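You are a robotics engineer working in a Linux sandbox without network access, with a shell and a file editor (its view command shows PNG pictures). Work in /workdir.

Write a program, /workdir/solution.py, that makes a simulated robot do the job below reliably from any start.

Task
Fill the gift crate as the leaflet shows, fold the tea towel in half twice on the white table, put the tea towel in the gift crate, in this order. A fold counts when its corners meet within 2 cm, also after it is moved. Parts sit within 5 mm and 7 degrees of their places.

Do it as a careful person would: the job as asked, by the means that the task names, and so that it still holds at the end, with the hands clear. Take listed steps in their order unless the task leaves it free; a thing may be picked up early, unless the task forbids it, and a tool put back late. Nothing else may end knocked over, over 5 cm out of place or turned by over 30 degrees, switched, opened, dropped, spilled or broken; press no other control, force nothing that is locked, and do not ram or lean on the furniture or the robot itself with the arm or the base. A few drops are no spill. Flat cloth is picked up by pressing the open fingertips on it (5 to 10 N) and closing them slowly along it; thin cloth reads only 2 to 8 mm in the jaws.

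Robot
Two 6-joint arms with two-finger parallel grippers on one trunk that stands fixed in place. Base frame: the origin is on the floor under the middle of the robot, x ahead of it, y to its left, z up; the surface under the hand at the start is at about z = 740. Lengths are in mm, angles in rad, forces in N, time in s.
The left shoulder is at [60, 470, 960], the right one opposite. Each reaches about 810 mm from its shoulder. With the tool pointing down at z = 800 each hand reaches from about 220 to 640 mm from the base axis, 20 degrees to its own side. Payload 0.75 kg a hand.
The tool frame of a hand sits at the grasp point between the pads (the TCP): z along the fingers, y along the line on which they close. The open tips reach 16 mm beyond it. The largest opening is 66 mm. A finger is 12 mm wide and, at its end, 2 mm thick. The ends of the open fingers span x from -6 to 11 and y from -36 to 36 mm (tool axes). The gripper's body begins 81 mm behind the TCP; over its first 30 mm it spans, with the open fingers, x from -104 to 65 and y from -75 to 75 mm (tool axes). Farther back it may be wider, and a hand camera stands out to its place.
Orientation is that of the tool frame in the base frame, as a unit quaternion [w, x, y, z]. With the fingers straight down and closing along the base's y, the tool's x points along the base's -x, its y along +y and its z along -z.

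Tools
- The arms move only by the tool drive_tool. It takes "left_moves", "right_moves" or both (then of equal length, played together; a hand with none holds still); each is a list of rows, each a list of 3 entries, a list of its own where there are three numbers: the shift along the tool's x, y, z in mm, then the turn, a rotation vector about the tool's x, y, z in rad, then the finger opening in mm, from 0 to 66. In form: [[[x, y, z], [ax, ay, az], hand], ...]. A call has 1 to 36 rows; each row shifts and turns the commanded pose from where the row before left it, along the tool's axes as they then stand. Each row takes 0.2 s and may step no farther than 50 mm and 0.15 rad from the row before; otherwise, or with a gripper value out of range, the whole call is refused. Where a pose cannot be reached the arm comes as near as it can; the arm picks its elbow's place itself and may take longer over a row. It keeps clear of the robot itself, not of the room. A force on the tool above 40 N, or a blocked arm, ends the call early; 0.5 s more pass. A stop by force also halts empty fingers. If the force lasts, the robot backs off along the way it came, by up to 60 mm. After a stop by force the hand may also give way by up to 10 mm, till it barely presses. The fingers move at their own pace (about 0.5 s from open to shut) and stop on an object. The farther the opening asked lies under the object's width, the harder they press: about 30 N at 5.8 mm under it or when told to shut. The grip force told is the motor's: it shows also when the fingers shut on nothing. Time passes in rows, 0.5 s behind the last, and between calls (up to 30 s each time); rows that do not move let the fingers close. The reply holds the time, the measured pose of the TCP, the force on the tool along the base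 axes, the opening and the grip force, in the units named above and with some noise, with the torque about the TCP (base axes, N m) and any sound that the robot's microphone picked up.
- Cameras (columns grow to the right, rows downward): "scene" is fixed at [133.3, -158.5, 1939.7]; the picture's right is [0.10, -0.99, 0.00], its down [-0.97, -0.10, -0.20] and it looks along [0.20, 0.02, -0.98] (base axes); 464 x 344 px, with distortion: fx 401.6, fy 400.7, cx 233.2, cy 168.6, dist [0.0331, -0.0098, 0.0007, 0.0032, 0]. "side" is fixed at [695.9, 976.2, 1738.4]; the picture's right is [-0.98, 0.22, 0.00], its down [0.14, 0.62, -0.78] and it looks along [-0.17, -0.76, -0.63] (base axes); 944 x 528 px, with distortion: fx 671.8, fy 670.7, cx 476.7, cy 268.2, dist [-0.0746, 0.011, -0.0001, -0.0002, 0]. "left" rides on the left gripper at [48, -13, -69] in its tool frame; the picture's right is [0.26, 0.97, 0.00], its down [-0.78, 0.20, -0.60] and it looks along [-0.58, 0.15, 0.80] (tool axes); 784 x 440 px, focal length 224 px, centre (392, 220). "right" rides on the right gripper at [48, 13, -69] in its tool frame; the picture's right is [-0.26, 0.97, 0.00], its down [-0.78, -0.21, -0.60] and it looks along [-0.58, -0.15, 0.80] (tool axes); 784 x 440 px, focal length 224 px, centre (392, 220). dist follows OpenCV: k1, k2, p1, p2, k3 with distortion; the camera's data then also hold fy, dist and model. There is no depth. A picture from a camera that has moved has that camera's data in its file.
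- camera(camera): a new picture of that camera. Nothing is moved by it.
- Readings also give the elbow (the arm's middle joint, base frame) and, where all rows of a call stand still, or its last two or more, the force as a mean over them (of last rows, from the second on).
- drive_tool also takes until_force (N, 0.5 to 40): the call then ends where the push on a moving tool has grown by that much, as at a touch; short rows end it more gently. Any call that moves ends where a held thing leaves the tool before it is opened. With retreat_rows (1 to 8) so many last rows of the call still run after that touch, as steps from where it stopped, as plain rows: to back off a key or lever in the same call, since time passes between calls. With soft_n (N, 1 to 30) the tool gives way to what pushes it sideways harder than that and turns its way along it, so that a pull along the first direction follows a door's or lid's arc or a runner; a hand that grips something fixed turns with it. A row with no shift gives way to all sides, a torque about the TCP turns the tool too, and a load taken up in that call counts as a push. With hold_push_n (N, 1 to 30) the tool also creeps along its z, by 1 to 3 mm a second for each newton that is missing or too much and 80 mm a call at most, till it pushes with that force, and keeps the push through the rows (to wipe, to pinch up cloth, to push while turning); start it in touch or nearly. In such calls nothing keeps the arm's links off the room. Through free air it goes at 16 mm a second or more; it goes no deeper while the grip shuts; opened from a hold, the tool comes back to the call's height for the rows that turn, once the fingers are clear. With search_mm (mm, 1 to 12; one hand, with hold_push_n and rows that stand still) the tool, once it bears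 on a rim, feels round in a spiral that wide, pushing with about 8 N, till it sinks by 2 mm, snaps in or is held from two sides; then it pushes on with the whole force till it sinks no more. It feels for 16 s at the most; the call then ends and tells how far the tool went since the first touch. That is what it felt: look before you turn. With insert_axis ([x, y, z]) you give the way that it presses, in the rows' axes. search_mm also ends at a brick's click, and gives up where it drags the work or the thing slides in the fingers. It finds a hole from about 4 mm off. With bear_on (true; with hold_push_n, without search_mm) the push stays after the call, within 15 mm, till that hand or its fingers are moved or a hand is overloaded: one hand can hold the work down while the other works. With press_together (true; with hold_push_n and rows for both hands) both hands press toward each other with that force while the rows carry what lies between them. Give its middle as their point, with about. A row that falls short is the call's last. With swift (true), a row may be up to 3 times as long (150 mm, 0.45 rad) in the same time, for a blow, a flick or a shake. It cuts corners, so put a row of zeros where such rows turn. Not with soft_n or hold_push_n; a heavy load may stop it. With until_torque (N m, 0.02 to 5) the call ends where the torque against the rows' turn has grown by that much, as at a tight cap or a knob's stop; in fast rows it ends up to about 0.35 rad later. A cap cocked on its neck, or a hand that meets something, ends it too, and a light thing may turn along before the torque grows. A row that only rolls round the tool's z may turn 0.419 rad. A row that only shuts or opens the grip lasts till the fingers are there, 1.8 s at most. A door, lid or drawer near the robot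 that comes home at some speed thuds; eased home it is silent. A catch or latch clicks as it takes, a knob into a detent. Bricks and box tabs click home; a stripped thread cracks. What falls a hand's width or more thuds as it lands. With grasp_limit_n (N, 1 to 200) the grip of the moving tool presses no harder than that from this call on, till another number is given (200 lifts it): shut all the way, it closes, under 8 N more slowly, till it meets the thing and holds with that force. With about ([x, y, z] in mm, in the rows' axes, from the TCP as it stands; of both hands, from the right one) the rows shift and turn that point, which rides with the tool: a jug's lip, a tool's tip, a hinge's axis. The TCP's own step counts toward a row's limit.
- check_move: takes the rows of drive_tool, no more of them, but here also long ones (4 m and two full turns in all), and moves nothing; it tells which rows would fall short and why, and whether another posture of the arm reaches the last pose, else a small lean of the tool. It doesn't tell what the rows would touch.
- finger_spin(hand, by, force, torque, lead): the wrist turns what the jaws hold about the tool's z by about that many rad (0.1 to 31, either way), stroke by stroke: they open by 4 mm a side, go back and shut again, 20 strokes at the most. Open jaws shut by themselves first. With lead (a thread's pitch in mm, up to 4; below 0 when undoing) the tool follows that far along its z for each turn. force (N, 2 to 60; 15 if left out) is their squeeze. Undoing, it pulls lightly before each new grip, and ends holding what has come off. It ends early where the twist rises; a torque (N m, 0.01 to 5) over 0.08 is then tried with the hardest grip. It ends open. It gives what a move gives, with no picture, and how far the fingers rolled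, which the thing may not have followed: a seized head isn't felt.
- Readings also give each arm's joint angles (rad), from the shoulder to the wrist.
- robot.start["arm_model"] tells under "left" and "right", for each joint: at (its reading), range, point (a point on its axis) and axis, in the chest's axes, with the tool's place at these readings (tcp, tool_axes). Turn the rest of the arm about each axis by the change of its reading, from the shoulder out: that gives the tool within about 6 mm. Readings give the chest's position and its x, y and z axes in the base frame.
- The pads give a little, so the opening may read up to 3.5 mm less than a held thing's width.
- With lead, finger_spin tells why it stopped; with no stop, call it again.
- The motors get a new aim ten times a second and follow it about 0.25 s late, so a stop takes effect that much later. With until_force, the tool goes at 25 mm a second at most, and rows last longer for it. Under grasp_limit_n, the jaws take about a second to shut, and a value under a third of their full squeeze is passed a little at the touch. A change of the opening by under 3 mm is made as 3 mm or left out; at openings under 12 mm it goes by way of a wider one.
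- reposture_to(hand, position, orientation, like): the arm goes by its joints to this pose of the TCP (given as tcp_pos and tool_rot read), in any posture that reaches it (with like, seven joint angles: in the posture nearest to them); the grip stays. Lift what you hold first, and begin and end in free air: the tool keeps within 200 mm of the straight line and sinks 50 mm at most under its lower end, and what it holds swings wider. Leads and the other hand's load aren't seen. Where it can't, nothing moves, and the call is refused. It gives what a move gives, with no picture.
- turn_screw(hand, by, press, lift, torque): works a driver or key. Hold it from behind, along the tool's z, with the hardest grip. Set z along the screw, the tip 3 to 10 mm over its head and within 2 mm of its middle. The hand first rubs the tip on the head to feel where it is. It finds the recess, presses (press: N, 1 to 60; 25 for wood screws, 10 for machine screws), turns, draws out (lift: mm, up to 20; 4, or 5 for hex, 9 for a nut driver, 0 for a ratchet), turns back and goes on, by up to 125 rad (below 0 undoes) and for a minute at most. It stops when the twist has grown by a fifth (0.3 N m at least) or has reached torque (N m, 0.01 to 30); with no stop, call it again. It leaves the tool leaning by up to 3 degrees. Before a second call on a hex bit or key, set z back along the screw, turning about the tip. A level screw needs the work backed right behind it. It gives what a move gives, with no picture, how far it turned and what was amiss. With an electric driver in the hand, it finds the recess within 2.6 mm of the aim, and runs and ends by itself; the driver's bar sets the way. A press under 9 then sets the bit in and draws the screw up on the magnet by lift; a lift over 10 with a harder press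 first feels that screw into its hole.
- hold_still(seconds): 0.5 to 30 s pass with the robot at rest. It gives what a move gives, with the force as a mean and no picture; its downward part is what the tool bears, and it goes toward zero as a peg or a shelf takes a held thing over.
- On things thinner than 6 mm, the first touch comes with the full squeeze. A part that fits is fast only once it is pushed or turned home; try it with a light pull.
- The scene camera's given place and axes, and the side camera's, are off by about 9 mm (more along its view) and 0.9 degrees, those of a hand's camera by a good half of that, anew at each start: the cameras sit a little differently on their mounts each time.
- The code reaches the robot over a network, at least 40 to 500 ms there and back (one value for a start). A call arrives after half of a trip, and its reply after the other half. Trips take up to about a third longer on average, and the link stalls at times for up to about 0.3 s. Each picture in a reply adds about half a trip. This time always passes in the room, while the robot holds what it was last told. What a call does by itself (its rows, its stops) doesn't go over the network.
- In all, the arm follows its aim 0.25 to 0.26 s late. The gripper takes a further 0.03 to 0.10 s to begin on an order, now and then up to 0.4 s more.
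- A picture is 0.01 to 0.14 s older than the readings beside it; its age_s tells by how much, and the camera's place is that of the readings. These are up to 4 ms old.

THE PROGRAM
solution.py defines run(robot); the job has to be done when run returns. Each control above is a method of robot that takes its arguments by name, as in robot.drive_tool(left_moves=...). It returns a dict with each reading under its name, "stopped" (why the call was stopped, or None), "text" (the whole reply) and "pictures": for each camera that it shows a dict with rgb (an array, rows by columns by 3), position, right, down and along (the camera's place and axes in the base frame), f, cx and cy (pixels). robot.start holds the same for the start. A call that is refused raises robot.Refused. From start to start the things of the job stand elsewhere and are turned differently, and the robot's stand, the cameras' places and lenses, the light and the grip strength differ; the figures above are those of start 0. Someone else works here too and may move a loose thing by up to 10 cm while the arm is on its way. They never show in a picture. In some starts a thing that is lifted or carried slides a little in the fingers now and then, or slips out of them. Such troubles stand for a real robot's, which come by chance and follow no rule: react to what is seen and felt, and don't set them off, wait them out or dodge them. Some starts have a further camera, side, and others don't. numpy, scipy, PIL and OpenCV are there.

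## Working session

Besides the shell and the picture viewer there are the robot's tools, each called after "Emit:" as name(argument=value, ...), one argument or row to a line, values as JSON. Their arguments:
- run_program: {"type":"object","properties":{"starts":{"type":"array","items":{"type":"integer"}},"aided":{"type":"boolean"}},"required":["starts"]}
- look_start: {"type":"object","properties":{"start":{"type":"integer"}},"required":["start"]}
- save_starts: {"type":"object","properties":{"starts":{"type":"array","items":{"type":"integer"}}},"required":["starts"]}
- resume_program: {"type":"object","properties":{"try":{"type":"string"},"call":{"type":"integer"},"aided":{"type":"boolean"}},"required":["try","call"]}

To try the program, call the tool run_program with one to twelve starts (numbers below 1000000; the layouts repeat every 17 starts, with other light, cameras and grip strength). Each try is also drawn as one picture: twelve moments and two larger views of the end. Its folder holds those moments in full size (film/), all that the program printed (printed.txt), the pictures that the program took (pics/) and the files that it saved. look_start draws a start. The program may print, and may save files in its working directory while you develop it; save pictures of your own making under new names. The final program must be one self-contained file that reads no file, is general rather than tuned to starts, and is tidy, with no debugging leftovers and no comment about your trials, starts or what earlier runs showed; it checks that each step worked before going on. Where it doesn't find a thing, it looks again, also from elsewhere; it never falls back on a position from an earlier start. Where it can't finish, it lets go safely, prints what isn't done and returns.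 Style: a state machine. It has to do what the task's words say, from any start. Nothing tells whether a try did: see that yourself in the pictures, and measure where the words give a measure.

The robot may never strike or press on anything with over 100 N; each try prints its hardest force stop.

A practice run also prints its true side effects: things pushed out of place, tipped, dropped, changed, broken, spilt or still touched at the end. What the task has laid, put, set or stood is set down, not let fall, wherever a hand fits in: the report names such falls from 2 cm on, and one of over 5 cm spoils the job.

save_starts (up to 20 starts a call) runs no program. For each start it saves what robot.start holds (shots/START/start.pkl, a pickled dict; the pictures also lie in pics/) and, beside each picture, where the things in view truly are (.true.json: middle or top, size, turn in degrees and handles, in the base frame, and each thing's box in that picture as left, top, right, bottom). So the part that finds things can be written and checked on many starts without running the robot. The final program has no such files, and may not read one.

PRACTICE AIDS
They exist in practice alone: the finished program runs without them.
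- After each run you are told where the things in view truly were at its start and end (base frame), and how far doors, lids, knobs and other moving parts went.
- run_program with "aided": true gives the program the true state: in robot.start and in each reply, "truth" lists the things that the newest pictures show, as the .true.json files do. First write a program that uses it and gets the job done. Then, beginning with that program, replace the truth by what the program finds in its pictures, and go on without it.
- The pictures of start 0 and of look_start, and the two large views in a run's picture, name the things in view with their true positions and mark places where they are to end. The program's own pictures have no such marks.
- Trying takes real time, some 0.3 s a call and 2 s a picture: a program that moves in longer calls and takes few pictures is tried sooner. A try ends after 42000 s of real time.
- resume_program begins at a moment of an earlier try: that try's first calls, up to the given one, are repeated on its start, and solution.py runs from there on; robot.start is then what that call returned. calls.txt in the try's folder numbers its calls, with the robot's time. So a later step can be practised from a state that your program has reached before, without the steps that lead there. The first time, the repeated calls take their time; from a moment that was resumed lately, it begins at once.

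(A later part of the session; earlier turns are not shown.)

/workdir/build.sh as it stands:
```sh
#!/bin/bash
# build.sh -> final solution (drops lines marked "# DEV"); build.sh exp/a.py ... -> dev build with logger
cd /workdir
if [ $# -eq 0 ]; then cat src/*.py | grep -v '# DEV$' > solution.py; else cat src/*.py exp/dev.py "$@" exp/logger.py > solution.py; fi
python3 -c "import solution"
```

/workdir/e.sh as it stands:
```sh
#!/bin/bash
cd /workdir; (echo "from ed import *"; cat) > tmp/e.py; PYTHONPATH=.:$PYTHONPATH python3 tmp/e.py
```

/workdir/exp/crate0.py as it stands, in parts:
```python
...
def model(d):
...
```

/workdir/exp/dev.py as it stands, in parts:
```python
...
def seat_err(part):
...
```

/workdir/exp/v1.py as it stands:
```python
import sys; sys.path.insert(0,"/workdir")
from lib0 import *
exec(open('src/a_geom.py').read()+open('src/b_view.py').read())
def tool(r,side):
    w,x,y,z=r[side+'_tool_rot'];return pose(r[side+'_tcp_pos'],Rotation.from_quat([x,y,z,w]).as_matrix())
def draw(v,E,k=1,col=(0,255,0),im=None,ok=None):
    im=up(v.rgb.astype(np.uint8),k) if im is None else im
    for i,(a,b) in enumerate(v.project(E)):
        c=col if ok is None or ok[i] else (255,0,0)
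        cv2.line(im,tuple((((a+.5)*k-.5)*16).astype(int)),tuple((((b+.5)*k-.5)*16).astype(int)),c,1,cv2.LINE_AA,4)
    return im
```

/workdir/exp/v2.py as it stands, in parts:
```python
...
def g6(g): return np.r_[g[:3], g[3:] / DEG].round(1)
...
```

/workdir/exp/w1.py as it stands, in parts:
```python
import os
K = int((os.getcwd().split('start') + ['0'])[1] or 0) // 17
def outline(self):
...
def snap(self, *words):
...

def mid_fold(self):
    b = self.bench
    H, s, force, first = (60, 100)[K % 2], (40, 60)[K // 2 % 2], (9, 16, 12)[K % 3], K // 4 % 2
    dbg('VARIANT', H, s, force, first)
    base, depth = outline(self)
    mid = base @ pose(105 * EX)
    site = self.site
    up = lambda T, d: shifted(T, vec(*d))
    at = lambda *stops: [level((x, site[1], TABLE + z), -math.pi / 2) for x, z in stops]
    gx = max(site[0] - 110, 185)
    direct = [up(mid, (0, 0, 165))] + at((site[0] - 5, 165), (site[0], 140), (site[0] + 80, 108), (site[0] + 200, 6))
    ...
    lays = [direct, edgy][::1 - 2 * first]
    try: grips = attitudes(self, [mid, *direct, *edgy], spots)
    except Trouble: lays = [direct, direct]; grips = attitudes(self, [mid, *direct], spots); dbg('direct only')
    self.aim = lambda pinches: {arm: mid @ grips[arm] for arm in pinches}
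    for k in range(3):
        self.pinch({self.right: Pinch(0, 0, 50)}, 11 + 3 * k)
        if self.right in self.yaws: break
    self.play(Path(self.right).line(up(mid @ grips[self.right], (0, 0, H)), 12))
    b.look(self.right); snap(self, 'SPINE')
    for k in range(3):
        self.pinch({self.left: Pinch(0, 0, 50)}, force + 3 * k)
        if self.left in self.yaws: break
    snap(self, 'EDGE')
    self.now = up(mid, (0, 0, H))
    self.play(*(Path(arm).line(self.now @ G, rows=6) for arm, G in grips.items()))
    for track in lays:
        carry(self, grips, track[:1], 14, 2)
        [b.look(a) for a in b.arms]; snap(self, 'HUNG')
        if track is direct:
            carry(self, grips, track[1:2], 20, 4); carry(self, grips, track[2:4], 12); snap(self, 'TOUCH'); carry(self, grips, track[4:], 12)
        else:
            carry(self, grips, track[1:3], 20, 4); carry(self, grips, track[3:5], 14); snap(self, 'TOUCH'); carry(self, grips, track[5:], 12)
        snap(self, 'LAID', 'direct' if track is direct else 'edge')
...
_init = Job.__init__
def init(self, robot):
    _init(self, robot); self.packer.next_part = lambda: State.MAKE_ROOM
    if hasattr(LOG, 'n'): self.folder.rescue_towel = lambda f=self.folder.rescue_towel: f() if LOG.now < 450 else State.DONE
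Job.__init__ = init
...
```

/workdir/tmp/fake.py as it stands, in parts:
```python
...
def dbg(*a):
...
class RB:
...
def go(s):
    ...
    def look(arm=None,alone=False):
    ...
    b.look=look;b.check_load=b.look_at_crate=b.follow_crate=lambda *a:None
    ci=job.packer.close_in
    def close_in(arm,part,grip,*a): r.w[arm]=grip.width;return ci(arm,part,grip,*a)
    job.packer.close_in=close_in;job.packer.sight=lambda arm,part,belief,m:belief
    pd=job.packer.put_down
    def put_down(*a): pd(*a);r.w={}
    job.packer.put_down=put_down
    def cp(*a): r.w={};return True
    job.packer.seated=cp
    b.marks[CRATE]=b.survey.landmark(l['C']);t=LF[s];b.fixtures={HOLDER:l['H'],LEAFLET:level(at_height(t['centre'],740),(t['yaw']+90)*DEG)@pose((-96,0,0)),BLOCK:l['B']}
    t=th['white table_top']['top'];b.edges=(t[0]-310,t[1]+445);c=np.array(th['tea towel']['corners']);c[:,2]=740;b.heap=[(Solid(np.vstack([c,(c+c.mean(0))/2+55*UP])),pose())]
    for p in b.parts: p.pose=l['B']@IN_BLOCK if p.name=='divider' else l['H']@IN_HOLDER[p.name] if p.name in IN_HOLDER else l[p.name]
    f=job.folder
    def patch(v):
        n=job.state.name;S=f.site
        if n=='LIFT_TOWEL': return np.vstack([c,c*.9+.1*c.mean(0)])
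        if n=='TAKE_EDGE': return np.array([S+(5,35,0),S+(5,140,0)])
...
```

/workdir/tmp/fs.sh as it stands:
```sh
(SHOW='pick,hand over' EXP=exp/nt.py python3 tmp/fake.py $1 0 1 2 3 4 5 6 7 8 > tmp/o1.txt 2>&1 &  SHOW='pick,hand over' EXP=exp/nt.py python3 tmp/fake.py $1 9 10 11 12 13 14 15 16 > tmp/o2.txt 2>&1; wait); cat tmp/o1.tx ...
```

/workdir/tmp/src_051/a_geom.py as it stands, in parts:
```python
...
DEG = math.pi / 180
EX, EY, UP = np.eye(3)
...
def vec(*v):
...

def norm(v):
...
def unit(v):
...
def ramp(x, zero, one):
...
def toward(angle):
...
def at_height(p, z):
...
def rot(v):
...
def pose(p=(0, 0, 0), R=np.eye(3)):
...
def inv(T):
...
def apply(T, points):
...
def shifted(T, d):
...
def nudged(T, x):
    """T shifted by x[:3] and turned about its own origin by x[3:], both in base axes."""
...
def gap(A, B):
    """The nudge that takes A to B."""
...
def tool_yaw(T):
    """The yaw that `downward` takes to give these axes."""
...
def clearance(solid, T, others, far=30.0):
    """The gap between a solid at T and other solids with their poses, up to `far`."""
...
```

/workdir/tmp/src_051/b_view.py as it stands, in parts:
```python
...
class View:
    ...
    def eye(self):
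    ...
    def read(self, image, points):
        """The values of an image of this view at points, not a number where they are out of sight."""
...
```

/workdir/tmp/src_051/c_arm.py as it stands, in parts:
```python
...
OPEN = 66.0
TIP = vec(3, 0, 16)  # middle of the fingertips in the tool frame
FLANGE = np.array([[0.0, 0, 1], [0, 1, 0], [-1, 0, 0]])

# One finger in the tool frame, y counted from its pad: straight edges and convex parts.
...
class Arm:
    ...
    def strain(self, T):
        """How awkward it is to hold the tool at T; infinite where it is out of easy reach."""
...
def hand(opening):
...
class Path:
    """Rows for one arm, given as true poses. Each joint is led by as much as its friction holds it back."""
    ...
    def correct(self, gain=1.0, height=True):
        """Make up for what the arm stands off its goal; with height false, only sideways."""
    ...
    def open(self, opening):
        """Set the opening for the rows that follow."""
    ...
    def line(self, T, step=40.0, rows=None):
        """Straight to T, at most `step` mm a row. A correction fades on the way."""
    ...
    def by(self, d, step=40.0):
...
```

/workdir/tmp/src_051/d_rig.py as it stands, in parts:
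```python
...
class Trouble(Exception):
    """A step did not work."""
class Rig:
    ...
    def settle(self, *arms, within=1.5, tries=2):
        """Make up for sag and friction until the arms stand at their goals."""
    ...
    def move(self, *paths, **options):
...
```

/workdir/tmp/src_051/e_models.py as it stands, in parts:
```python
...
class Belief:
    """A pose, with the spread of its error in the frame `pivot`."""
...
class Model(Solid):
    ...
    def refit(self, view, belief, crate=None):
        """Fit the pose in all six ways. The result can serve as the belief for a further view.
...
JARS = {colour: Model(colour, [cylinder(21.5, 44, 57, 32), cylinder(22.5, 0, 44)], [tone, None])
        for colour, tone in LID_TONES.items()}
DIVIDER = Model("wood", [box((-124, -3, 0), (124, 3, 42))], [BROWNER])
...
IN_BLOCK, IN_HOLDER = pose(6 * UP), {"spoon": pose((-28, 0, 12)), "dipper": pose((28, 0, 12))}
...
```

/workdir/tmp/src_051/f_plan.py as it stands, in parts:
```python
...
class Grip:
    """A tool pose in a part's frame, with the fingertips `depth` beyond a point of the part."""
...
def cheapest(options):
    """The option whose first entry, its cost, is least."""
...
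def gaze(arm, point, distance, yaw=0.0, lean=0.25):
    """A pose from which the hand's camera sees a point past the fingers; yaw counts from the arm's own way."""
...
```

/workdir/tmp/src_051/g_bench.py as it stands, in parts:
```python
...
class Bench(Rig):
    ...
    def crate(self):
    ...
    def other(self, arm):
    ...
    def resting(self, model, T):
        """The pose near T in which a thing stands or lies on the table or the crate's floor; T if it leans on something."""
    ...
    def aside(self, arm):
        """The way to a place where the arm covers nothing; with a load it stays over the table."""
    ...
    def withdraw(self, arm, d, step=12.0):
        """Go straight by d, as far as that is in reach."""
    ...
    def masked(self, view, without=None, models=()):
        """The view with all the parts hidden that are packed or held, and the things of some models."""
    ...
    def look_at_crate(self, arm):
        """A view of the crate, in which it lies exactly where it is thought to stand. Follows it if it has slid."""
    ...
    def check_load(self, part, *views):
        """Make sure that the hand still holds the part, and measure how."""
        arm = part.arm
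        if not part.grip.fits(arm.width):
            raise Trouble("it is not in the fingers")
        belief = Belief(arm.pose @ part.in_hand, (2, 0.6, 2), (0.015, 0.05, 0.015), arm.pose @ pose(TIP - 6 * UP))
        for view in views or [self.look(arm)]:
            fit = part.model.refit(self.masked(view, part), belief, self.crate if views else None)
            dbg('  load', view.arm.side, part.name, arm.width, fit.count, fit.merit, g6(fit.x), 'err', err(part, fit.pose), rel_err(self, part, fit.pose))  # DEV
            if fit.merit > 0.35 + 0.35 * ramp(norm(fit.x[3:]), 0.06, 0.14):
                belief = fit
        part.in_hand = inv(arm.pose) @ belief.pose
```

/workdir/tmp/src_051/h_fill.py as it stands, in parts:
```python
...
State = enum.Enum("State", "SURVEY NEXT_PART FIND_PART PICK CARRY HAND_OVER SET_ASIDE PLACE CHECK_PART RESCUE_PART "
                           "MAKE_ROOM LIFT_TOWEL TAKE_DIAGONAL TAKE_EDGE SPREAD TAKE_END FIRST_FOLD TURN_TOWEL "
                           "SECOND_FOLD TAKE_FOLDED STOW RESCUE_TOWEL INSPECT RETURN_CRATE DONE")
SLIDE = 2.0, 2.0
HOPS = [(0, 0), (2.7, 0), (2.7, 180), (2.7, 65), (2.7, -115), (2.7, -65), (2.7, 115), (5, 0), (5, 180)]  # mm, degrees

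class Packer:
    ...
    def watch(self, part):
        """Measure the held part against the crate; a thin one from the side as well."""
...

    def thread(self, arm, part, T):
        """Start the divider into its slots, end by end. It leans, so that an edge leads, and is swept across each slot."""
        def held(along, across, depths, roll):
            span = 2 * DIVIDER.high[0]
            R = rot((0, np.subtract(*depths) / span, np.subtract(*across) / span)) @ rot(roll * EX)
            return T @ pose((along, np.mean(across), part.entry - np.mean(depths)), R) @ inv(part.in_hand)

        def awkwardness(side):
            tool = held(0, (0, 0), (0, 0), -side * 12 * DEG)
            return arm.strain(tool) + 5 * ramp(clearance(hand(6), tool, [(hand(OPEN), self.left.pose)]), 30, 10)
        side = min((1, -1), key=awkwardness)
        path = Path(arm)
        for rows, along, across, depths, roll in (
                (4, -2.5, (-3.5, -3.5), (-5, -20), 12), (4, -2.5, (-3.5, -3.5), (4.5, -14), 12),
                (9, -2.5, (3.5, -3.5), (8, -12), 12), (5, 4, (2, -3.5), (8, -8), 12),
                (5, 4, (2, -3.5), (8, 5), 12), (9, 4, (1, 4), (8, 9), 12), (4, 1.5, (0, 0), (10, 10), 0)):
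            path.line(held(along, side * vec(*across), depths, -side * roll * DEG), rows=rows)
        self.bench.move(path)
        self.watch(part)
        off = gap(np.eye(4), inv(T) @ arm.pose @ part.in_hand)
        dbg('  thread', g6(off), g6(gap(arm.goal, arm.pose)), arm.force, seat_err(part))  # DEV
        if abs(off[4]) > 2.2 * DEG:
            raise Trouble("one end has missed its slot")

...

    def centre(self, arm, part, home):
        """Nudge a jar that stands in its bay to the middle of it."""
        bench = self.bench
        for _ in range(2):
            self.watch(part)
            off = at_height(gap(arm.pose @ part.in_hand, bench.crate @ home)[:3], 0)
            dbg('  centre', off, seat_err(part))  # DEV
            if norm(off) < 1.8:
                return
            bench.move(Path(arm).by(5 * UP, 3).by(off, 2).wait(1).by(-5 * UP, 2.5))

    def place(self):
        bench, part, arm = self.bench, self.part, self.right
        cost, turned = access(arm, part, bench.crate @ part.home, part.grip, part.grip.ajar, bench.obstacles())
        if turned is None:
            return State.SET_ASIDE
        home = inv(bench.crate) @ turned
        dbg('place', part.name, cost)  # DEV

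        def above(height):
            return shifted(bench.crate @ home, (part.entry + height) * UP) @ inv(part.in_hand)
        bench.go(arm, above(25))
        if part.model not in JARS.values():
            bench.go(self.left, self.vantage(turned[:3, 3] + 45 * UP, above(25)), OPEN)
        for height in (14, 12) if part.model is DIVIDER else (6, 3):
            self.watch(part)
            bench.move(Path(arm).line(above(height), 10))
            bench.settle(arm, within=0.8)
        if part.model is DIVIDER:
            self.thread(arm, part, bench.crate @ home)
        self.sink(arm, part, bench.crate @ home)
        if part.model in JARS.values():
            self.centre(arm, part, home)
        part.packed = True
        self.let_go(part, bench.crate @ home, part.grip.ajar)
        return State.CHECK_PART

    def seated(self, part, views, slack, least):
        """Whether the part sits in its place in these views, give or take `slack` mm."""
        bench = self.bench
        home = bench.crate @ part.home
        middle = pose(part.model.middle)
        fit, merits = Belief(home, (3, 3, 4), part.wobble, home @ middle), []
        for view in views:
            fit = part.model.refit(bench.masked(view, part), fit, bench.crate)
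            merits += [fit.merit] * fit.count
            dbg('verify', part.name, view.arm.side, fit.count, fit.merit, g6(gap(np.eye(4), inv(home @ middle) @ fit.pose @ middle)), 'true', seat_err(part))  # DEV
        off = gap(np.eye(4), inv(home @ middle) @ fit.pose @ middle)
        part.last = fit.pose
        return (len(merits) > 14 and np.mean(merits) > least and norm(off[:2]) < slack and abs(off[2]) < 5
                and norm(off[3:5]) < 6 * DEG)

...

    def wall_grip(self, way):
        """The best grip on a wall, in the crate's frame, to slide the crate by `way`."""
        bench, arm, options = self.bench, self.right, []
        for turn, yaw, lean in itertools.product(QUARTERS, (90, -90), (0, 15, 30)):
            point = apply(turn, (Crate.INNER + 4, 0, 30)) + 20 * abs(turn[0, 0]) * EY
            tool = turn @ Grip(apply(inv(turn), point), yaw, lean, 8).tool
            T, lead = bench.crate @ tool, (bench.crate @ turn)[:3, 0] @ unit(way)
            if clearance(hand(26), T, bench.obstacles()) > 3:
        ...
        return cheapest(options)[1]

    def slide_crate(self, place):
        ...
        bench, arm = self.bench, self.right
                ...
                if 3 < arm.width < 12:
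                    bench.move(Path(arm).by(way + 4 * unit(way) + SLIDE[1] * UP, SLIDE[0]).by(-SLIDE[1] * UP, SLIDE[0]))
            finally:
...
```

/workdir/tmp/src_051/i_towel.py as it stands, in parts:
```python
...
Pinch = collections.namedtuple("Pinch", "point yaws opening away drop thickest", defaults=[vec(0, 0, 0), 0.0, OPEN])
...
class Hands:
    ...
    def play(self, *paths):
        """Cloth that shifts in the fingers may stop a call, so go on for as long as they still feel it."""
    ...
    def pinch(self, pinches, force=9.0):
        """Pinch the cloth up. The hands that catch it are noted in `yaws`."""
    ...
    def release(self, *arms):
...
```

```bash
cd /workdir && ./e.sh <<'E'
sub('c_arm','''TIP = vec(3, 0, 16)  # middle of the fingertips in the tool frame
''','''TIP = vec(3, 0, 16)  # middle of the fingertips in the tool frame
PADS = pose(TIP - 6 * UP)  # where the pads bear on a rigid thing
''')
sub('g_bench','''        belief = Belief(arm.pose @ part.in_hand, (2, 0.6, 2), (0.015, 0.05, 0.015), arm.pose @ pose(TIP - 6 * UP))
''','''        grip = part.grip.tool @ PADS
        slip = gap(PADS, part.in_hand @ grip) * (1, 0, 1, 0, 1, 0)  # it can move only in the plane of the pads
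        belief = Belief(arm.pose @ nudged(PADS, slip) @ inv(grip), (2, 0.6, 2), (0.015, 0.05, 0.015), arm.pose @ PADS)
''')
cut('h_fill','    def thread(self','    def centre(self','''    def thread(self, arm, part, T, end):
        """Start the divider into its slots, first at one `end` and then at the other. Tells whether both are in.

        It leans, so that an edge leads, and is swept across each slot as it comes down.
        """
        def held(along, across, depths, roll):
            span = 2 * DIVIDER.high[0] * end
            R = rot((0, np.subtract(*depths) / span, np.subtract(*across) / span)) @ rot(roll * EX)
            return T @ pose((along * end, np.mean(across), part.entry - np.mean(depths)), R) @ inv(part.in_hand)

        def awkwardness(side):
            tool = held(0, (0, 0), (0, 0), -side * 12 * DEG)
            return arm.strain(tool) + 5 * ramp(clearance(hand(6), tool, [(hand(OPEN), self.left.pose)]), 30, 10)
        side = min((1, -1), key=awkwardness)
        path = Path(arm)
        for rows, along, across, depths, roll in (
                (4, -2.5, (-4.2, -4), (-5, -22), 12), (4, -2.5, (-4.2, -4), (4.5, -16), 12),
                (11, -2.5, (3.8, -4), (10.5, -14), 12), (5, 4, (2, -4.2), (10, -8), 11),
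                (5, 4, (2, -4.2), (10, 5), 11), (11, 4, (1, 4.2), (10, 11.5), 11), (4, 1.5, (0, 0), (12, 12), 0)):
            path.line(held(along, side * vec(*across), depths, -side * roll * DEG), rows=rows)
        self.bench.move(path)
        self.watch(part)
        off = gap(np.eye(4), inv(T) @ arm.pose @ part.in_hand)
        dbg('  thread', end, g6(off), g6(gap(arm.goal, arm.pose)), arm.force, seat_err(part))  # DEV
        return abs(off[4]) < 2.3 * DEG and off[2] + DIVIDER.high[0] * abs(off[4]) < part.entry - 4

    def sink(self, arm, part, T):
        """Lower the part to T. Where it meets an edge, lift it off and try next to that place."""
        for radius, angle in HOPS:
            seat = shifted(T, radius * toward(tool_yaw(arm.goal) + angle * DEG)) @ inv(part.in_hand)
            height, stalls = gap(seat, arm.pose)[2], 0
            if radius:
                self.bench.move(Path(arm).line(shifted(arm.goal, (arm.pose - arm.goal)[2, 3] * UP + 4 * UP), 4)
                                .line(shifted(seat, (height + 4) * UP), 3))
                self.bench.settle(arm, within=0.8, tries=1)
            while height > 1.0 and stalls < 2:
                if not stalls:
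                    free = arm.pose @ part.in_hand
                press = 5 if height > part.entry - 7 else 14
                path = Path(arm).correct(0 if stalls else 0.8, height=False)
                self.bench.move(path.line(shifted(seat, max(height - press, -2.5) * UP), press / 3))
                before, height = height, gap(seat, arm.pose)[2]
                dbg('  sink', radius, angle, g6(gap(seat, arm.pose)), arm.force)  # DEV
                stalls = stalls + 1 if height > before - 2 else 0
            if height < 8:
                return
            if part.name in IN_HOLDER:  # its foot stuck while the hand drifted on, which has turned it in the fingers
                pads, T_now = arm.pose @ PADS, arm.pose @ part.in_hand
                shaft, drift = apply(inv(pads), T_now[:3, 3]), at_height(gap(free, T_now)[:3], 0) @ pads[:3, :3]
                part.in_hand = PADS @ pose(R=rot(np.cross(drift, shaft) * EY / (shaft @ shaft))) @ inv(pads) @ T_now
        raise Trouble("it does not go in")

''')
cut('h_fill','        for height in (14, 12) if','        self.sink(arm, part, bench.crate @ home)','''        for end in (1, -1, -1, 1):
            for height in (14, 12) if part.model is DIVIDER else (6, 3):
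                self.watch(part)
                bench.move(Path(arm).line(above(height), 10))
                bench.settle(arm, within=0.8)
            if part.model is not DIVIDER or self.thread(arm, part, bench.crate @ home, end):
                break
            bench.withdraw(arm, 32 * UP, 8)
        else:
            raise Trouble("one end has missed its slot")
''')
cut('h_fill','    def seated(self','    def wall_grip','''    def sighting(self, part, views):
        """The doubt, from 0 to 1, and the part's pose, as these views show it about its place in the crate."""
        bench = self.bench
        home = bench.crate @ part.home
        fit, merits = Belief(home, (3, 3, 4), part.wobble, home @ pose(part.model.middle)), []
        for view in views:
            fit = part.model.refit(bench.masked(view, part), fit, bench.crate)
            merits += [fit.merit] * fit.count
            dbg('verify', part.name, view.arm.side, fit.count, fit.merit, g6(self.misfit(part, fit.pose)), 'true', seat_err(part))  # DEV
        return 1 - np.mean(merits) if len(merits) > 14 else 1.0, fit.pose

    def misfit(self, part, T):
        """How the part's middle at T is shifted and turned from its place."""
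        middle = pose(part.model.middle)
        return gap(np.eye(4), inv(self.bench.crate @ part.home @ middle) @ T @ middle)

    def seated(self, part, T):
        off = self.misfit(part, T)
        slack = min(3.8 + 0.6 * part.retries, 5) if part.model in JARS.values() else 6
        return norm(off[:2]) < slack and abs(off[2]) < 5 and norm(off[3:5]) < 6 * DEG

    def check_part(self):
        """See that the part sits in its place; in doubt, look again from above."""
        bench, part, arm = self.bench, self.part, self.right
        jar = part.model in JARS.values()
        part.packed = True
        views = [bench.look_at_crate(arm) for arm in bench.arms[jar:]]
        if not jar:
            bench.move(bench.aside(self.left))
        sightings = [self.sighting(part, views)]
        if sightings[0][0] < 0.4 and self.seated(part, sightings[0][1]):
            return State.NEXT_PART
        views = []
        for yaw, lean in ((-0.7, 0.4), (0.7, 0.4), (0, 0.1)):
            bench.go(arm, gaze(arm, (bench.crate @ part.home)[:3, 3], 230 + part.model.high[2], yaw, lean), OPEN)
            views.append(bench.look_at_crate(arm))
            if len(views) > 1:
                sightings.append(self.sighting(part, views[-2:]))
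                if sightings[-1][0] < 0.52 and self.seated(part, sightings[-1][1]):
                    return State.NEXT_PART
        part.last = part.pose = bench.resting(part.model, cheapest(sightings)[1])
        part.packed, part.retries = False, part.retries + 1
        dbg('NOT SEATED')  # DEV
        if part.retries > 3:
            raise Trouble("it does not sit in its place")
        return State.PICK

''')
sub('h_fill','SLIDE = 2.0, 2.0\n','')
sub('h_fill','''bench.move(Path(arm).by(way + 4 * unit(way) + SLIDE[1] * UP, SLIDE[0]).by(-SLIDE[1] * UP, SLIDE[0]))''','''bench.move(Path(arm).by(way + 4 * unit(way) + 2 * UP, 2).by(-2 * UP, 2))  # slowly, or the jars wander''')
sub('tmp/fake.py','''    job.packer.seated=cp''','''    job.packer.seated=cp;job.packer.sighting=lambda *a:(0,0)''')
E
python - <<'E'
exec(open('/workdir/exp/v2.py').read())
# sign test of the tilt update
class A: pass
T=pose((400,0,800)); tool=T@Grip((0,0,88),0,30,19).tool; in_hand=inv(tool)@T
free=T; pose_now=shifted(tool,3*EX)
pads,T_now=pose_now@PADS,pose_now@in_hand
shaft,drift=apply(inv(pads),T_now[:3,3]),at_height(gap(free,T_now)[:3],0)@pads[:3,:3]
ih=PADS@pose(R=rot(np.cross(drift,shaft)*EY/(shaft@shaft)))@inv(pads)@T_now
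print((pose_now@ih)[:3,3])
E
```

```text
[400.     0.   800.05]
```

```bash
cd /workdir && ./e.sh <<'E'
sub('h_fill','''        self.bench.move(path)
        self.watch(part)
        off = gap''','''        self.bench.move(path)
        self.bench.move(Path(arm).by(min(gap(arm.pose, arm.goal)[2], 0) * UP, 2))
        self.watch(part)
        off = gap''')
sub('exp/w1.py',"or 0) // 17","or 0)")
sub('exp/w1.py','''        self.pinch({self.left: Pinch(0, 0, 50)}, force + 3 * k)
        if self.left in self.yaws: break
''','''        self.pinch({self.left: Pinch(0, 0, 50)}, force + 3 * k)
        if self.left.width > 2.65 or k == 2 or not hasattr(LOG, 'n'): break
        snap(self, 'EDGE only top'); self.play(Path(self.left).by(-18 * UP, 9)); self.release(self.left); H += 25
        self.play(Path(self.right).line(up(mid @ grips[self.right], (0, 0, H)), 12)); b.look(self.left)
''')
sub('exp/w1.py',"    b.look(self.right); snap(self, 'SPINE')","    b.look(self.right); b.look(self.left); snap(self, 'SPINE')")
sub('exp/w1.py',"(60, 100)[K % 2], (40, 60)[K // 2 % 2], (9, 16, 12)[K % 3], K // 4 % 2","(60, 95)[K % 2], (40, 58)[K // 2 % 2], (8, 14, 11)[K % 3], K // 4 % 2")
sub('exp/w1.py',"_init(self, robot); self.packer.next_part = lambda: State.MAKE_ROOM","_init(self, robot)")
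sub('exp/w1.py',"LOG.now < 450","LOG.now < 720")
E
(EXP=exp/w1.py SHOW='attitudes,direct only' python tmp/fake.py 0 1 2 3 4 5 6 7 > tmp/o1.txt 2>&1 & EXP=exp/w1.py SHOW='attitudes,direct only' python tmp/fake.py 8 9 10 11 12 13 14 15 16 > tmp/o2.txt 2>&1; wait); cat tmp/o1.txt tmp/o2.txt | cut -c1-200
```

```text
   site [ 260. -100.  740.] 233.96179403673304 -341.6990864880413
   attitudes 1.1049194892409373 0.10805619750681614 [(0, 40), (180, -11)]
   direct only
The crate is filled, and the folded towel lies in it.
0 DONE sim 485 cpu 26
   site [310.   0. 740.] 298.0430782746449 -94.22158969733016
   slide [   0.   -140.78    0.  ] -93.0 None
   HIT MAKE_ROOM -4 None
   slide [0. 4. 0.] -93.0 None
   attitudes 0.966804187161339 0.6411671845856219 [(0, 23), (180, -23)]
The crate is filled, and the folded towel lies in it.
1 DONE sim 501 cpu 21
   site [310. -10. 740.] 240.0970188405698 -194.43938694502762
   slide [  0.   -50.56   0.  ] -92.0 None
   HIT MAKE_ROOM -4 None
   slide [-0.  4.  0.] -92.0 None
   attitudes 1.0411226053382334 0.5903551226915287 [(180, 23), (180, -23)]
The crate is filled, and the folded towel lies in it.
2 DONE sim 494 cpu 23
   site [310.   0. 740.] 349.51920611726615 -220.69908648804127
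   attitudes 0.966804187161339 0.6411671845856219 [(0, 23), (180, -23)]
The crate is filled, and the folded towel lies in it.
3 DONE sim 481 cpu 22
   site [260.   0. 740.] 330.72346017060266 -130.22158969733016
   slide [   0.   -104.78    0.  ] 93.0 None
   HIT MAKE_ROOM -4 None
   slide [0. 4. 0.] 93.0 None
   attitudes 0.27520207140214437 0.3130021836004523 [(0, 23), (180, -23)]
   direct only
The crate is filled, and the folded towel lies in it.
4 DONE sim 506 cpu 23
   site [260.   0. 740.] 275.61755403508494 -42.82630230142172
   slide [   0.   -192.17    0.  ] -174.0 None
   HIT MAKE_ROOM -5 None
   slide [0. 4. 0.] -174.0 None
   attitudes 0.27520207140214437 0.3130021836004523 [(0, 23), (180, -23)]
   direct only
The crate is filled, and the folded towel lies in it.
5 DONE sim 509 cpu 22
   set aside [430.  -8. 740.]
   site [310.  20. 740.] 292.55130680806974 -200.36534668857013
   attitudes 0.6105888516356031 1.01125744359077 [(0, 23), (180, -23)]
The crate is filled, and the folded towel lies in it.
6 DONE sim 509 cpu 17
   site [310. -50. 740.] 238.07324303790153 -73.82630230142175
   slide [   0.   -211.17    0.  ] -6.0 None
   HIT MAKE_ROOM -4 None
   slide [0. 4. 0.] -6.0 None
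   attitudes 1.6645737387086683 0.21995610589678774 [(180, 29), (180, -17)]
The crate is filled, and the folded towel lies in it.
7 DONE sim 517 cpu 21
   site [260.   0. 740.] 237.12513973109267 -165.25411422364186
   slide [  0.   -69.75   0.  ] -102.0 None
   HIT MAKE_ROOM -4 None
   slide [0. 4. 0.] -102.0 None
   attitudes 0.27520207140214437 0.3130021836004523 [(0, 23), (180, -23)]
   direct only
The crate is filled, and the folded towel lies in it.
8 DONE sim 498 cpu 22
   site [260.  10. 740.] 279.8799160431912 -206.78432442968247
   attitudes 0.29587405663436755 0.2915538991387815 [(0, 23), (180, -23)]
   direct only
The crate is filled, and the folded towel lies in it.
9 DONE sim 490 cpu 24
   site [260.   0. 740.] 253.04161366200364 -230.9143913683593
   attitudes 0.27520207140214437 0.3130021836004523 [(0, 23), (180, -23)]
   direct only
The crate is filled, and the folded towel lies in it.
10 DONE sim 486 cpu 25
   set aside [430.  16. 740.]
   site [310.   0. 740.] 291.64340880890296 -59.43938694502759
   slide [   0.   -175.56    0.  ] 88.0 None
   HIT MAKE_ROOM -4 None
   slide [0. 4. 0.] 88.0 None
   attitudes 0.966804187161339 0.6411671845856219 [(0, 23), (180, -23)]
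The crate is filled, and the folded towel lies in it.
11 DONE sim 532 cpu 26
   site [260.   0. 740.] 262.29502666195737 -119.04637030747472
   slide [   0.   -115.95    0.  ] 86.0 None
   HIT MAKE_ROOM -4 None
   slide [0. 4. 0.] 86.0 None
   attitudes 0.27520207140214437 0.3130021836004523 [(0, 23), (180, -23)]
   direct only
The crate is filled, and the folded towel lies in it.
12 DONE sim 506 cpu 23
   site [260.  60. 740.] 259.60699527595995 -159.69908648804127
   attitudes 0.14079530076381244 0.4666140282955689 [(0, 17), (180, -29)]
   direct only
The crate is filled, and the folded towel lies in it.
13 DONE sim 477 cpu 22
   site [310.  10. 740.] 247.72655748719683 -209.69908648804125
   attitudes 0.7718517899161619 0.8091932277490619 [(0, 23), (180, -23)]
The crate is filled, and the folded towel lies in it.
14 DONE sim 473 cpu 22
   set aside [526.  64. 740.]
   site [260.   0. 740.] 247.34526096760368 -20.925361219674613
   slide [   0.   -214.07    0.  ] 10.0 None
   HIT MAKE_ROOM -4 None
   slide [0. 4. 0.] 10.0 None
   attitudes 0.27520207140214437 0.3130021836004523 [(0, 23), (180, -23)]
   direct only
The crate is filled, and the folded towel lies in it.
15 DONE sim 543 cpu 23
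   site [260. -20. 740.] 236.6301000857985 -144.69908648804125
   slide [   0.  -110.3    0. ] -91.0 None
   HIT MAKE_ROOM -4 None
   slide [0. 4. 0.] -91.0 None
   attitudes 0.5146347335093642 0.11090461044828703 [(0, 29), (180, -17)]
   direct only
The crate is filled, and the folded towel lies in it.
16 DONE sim 507 cpu 23
```

```bash
cd /workdir && ./build.sh exp/w1.py
```

```text
(no output)
```

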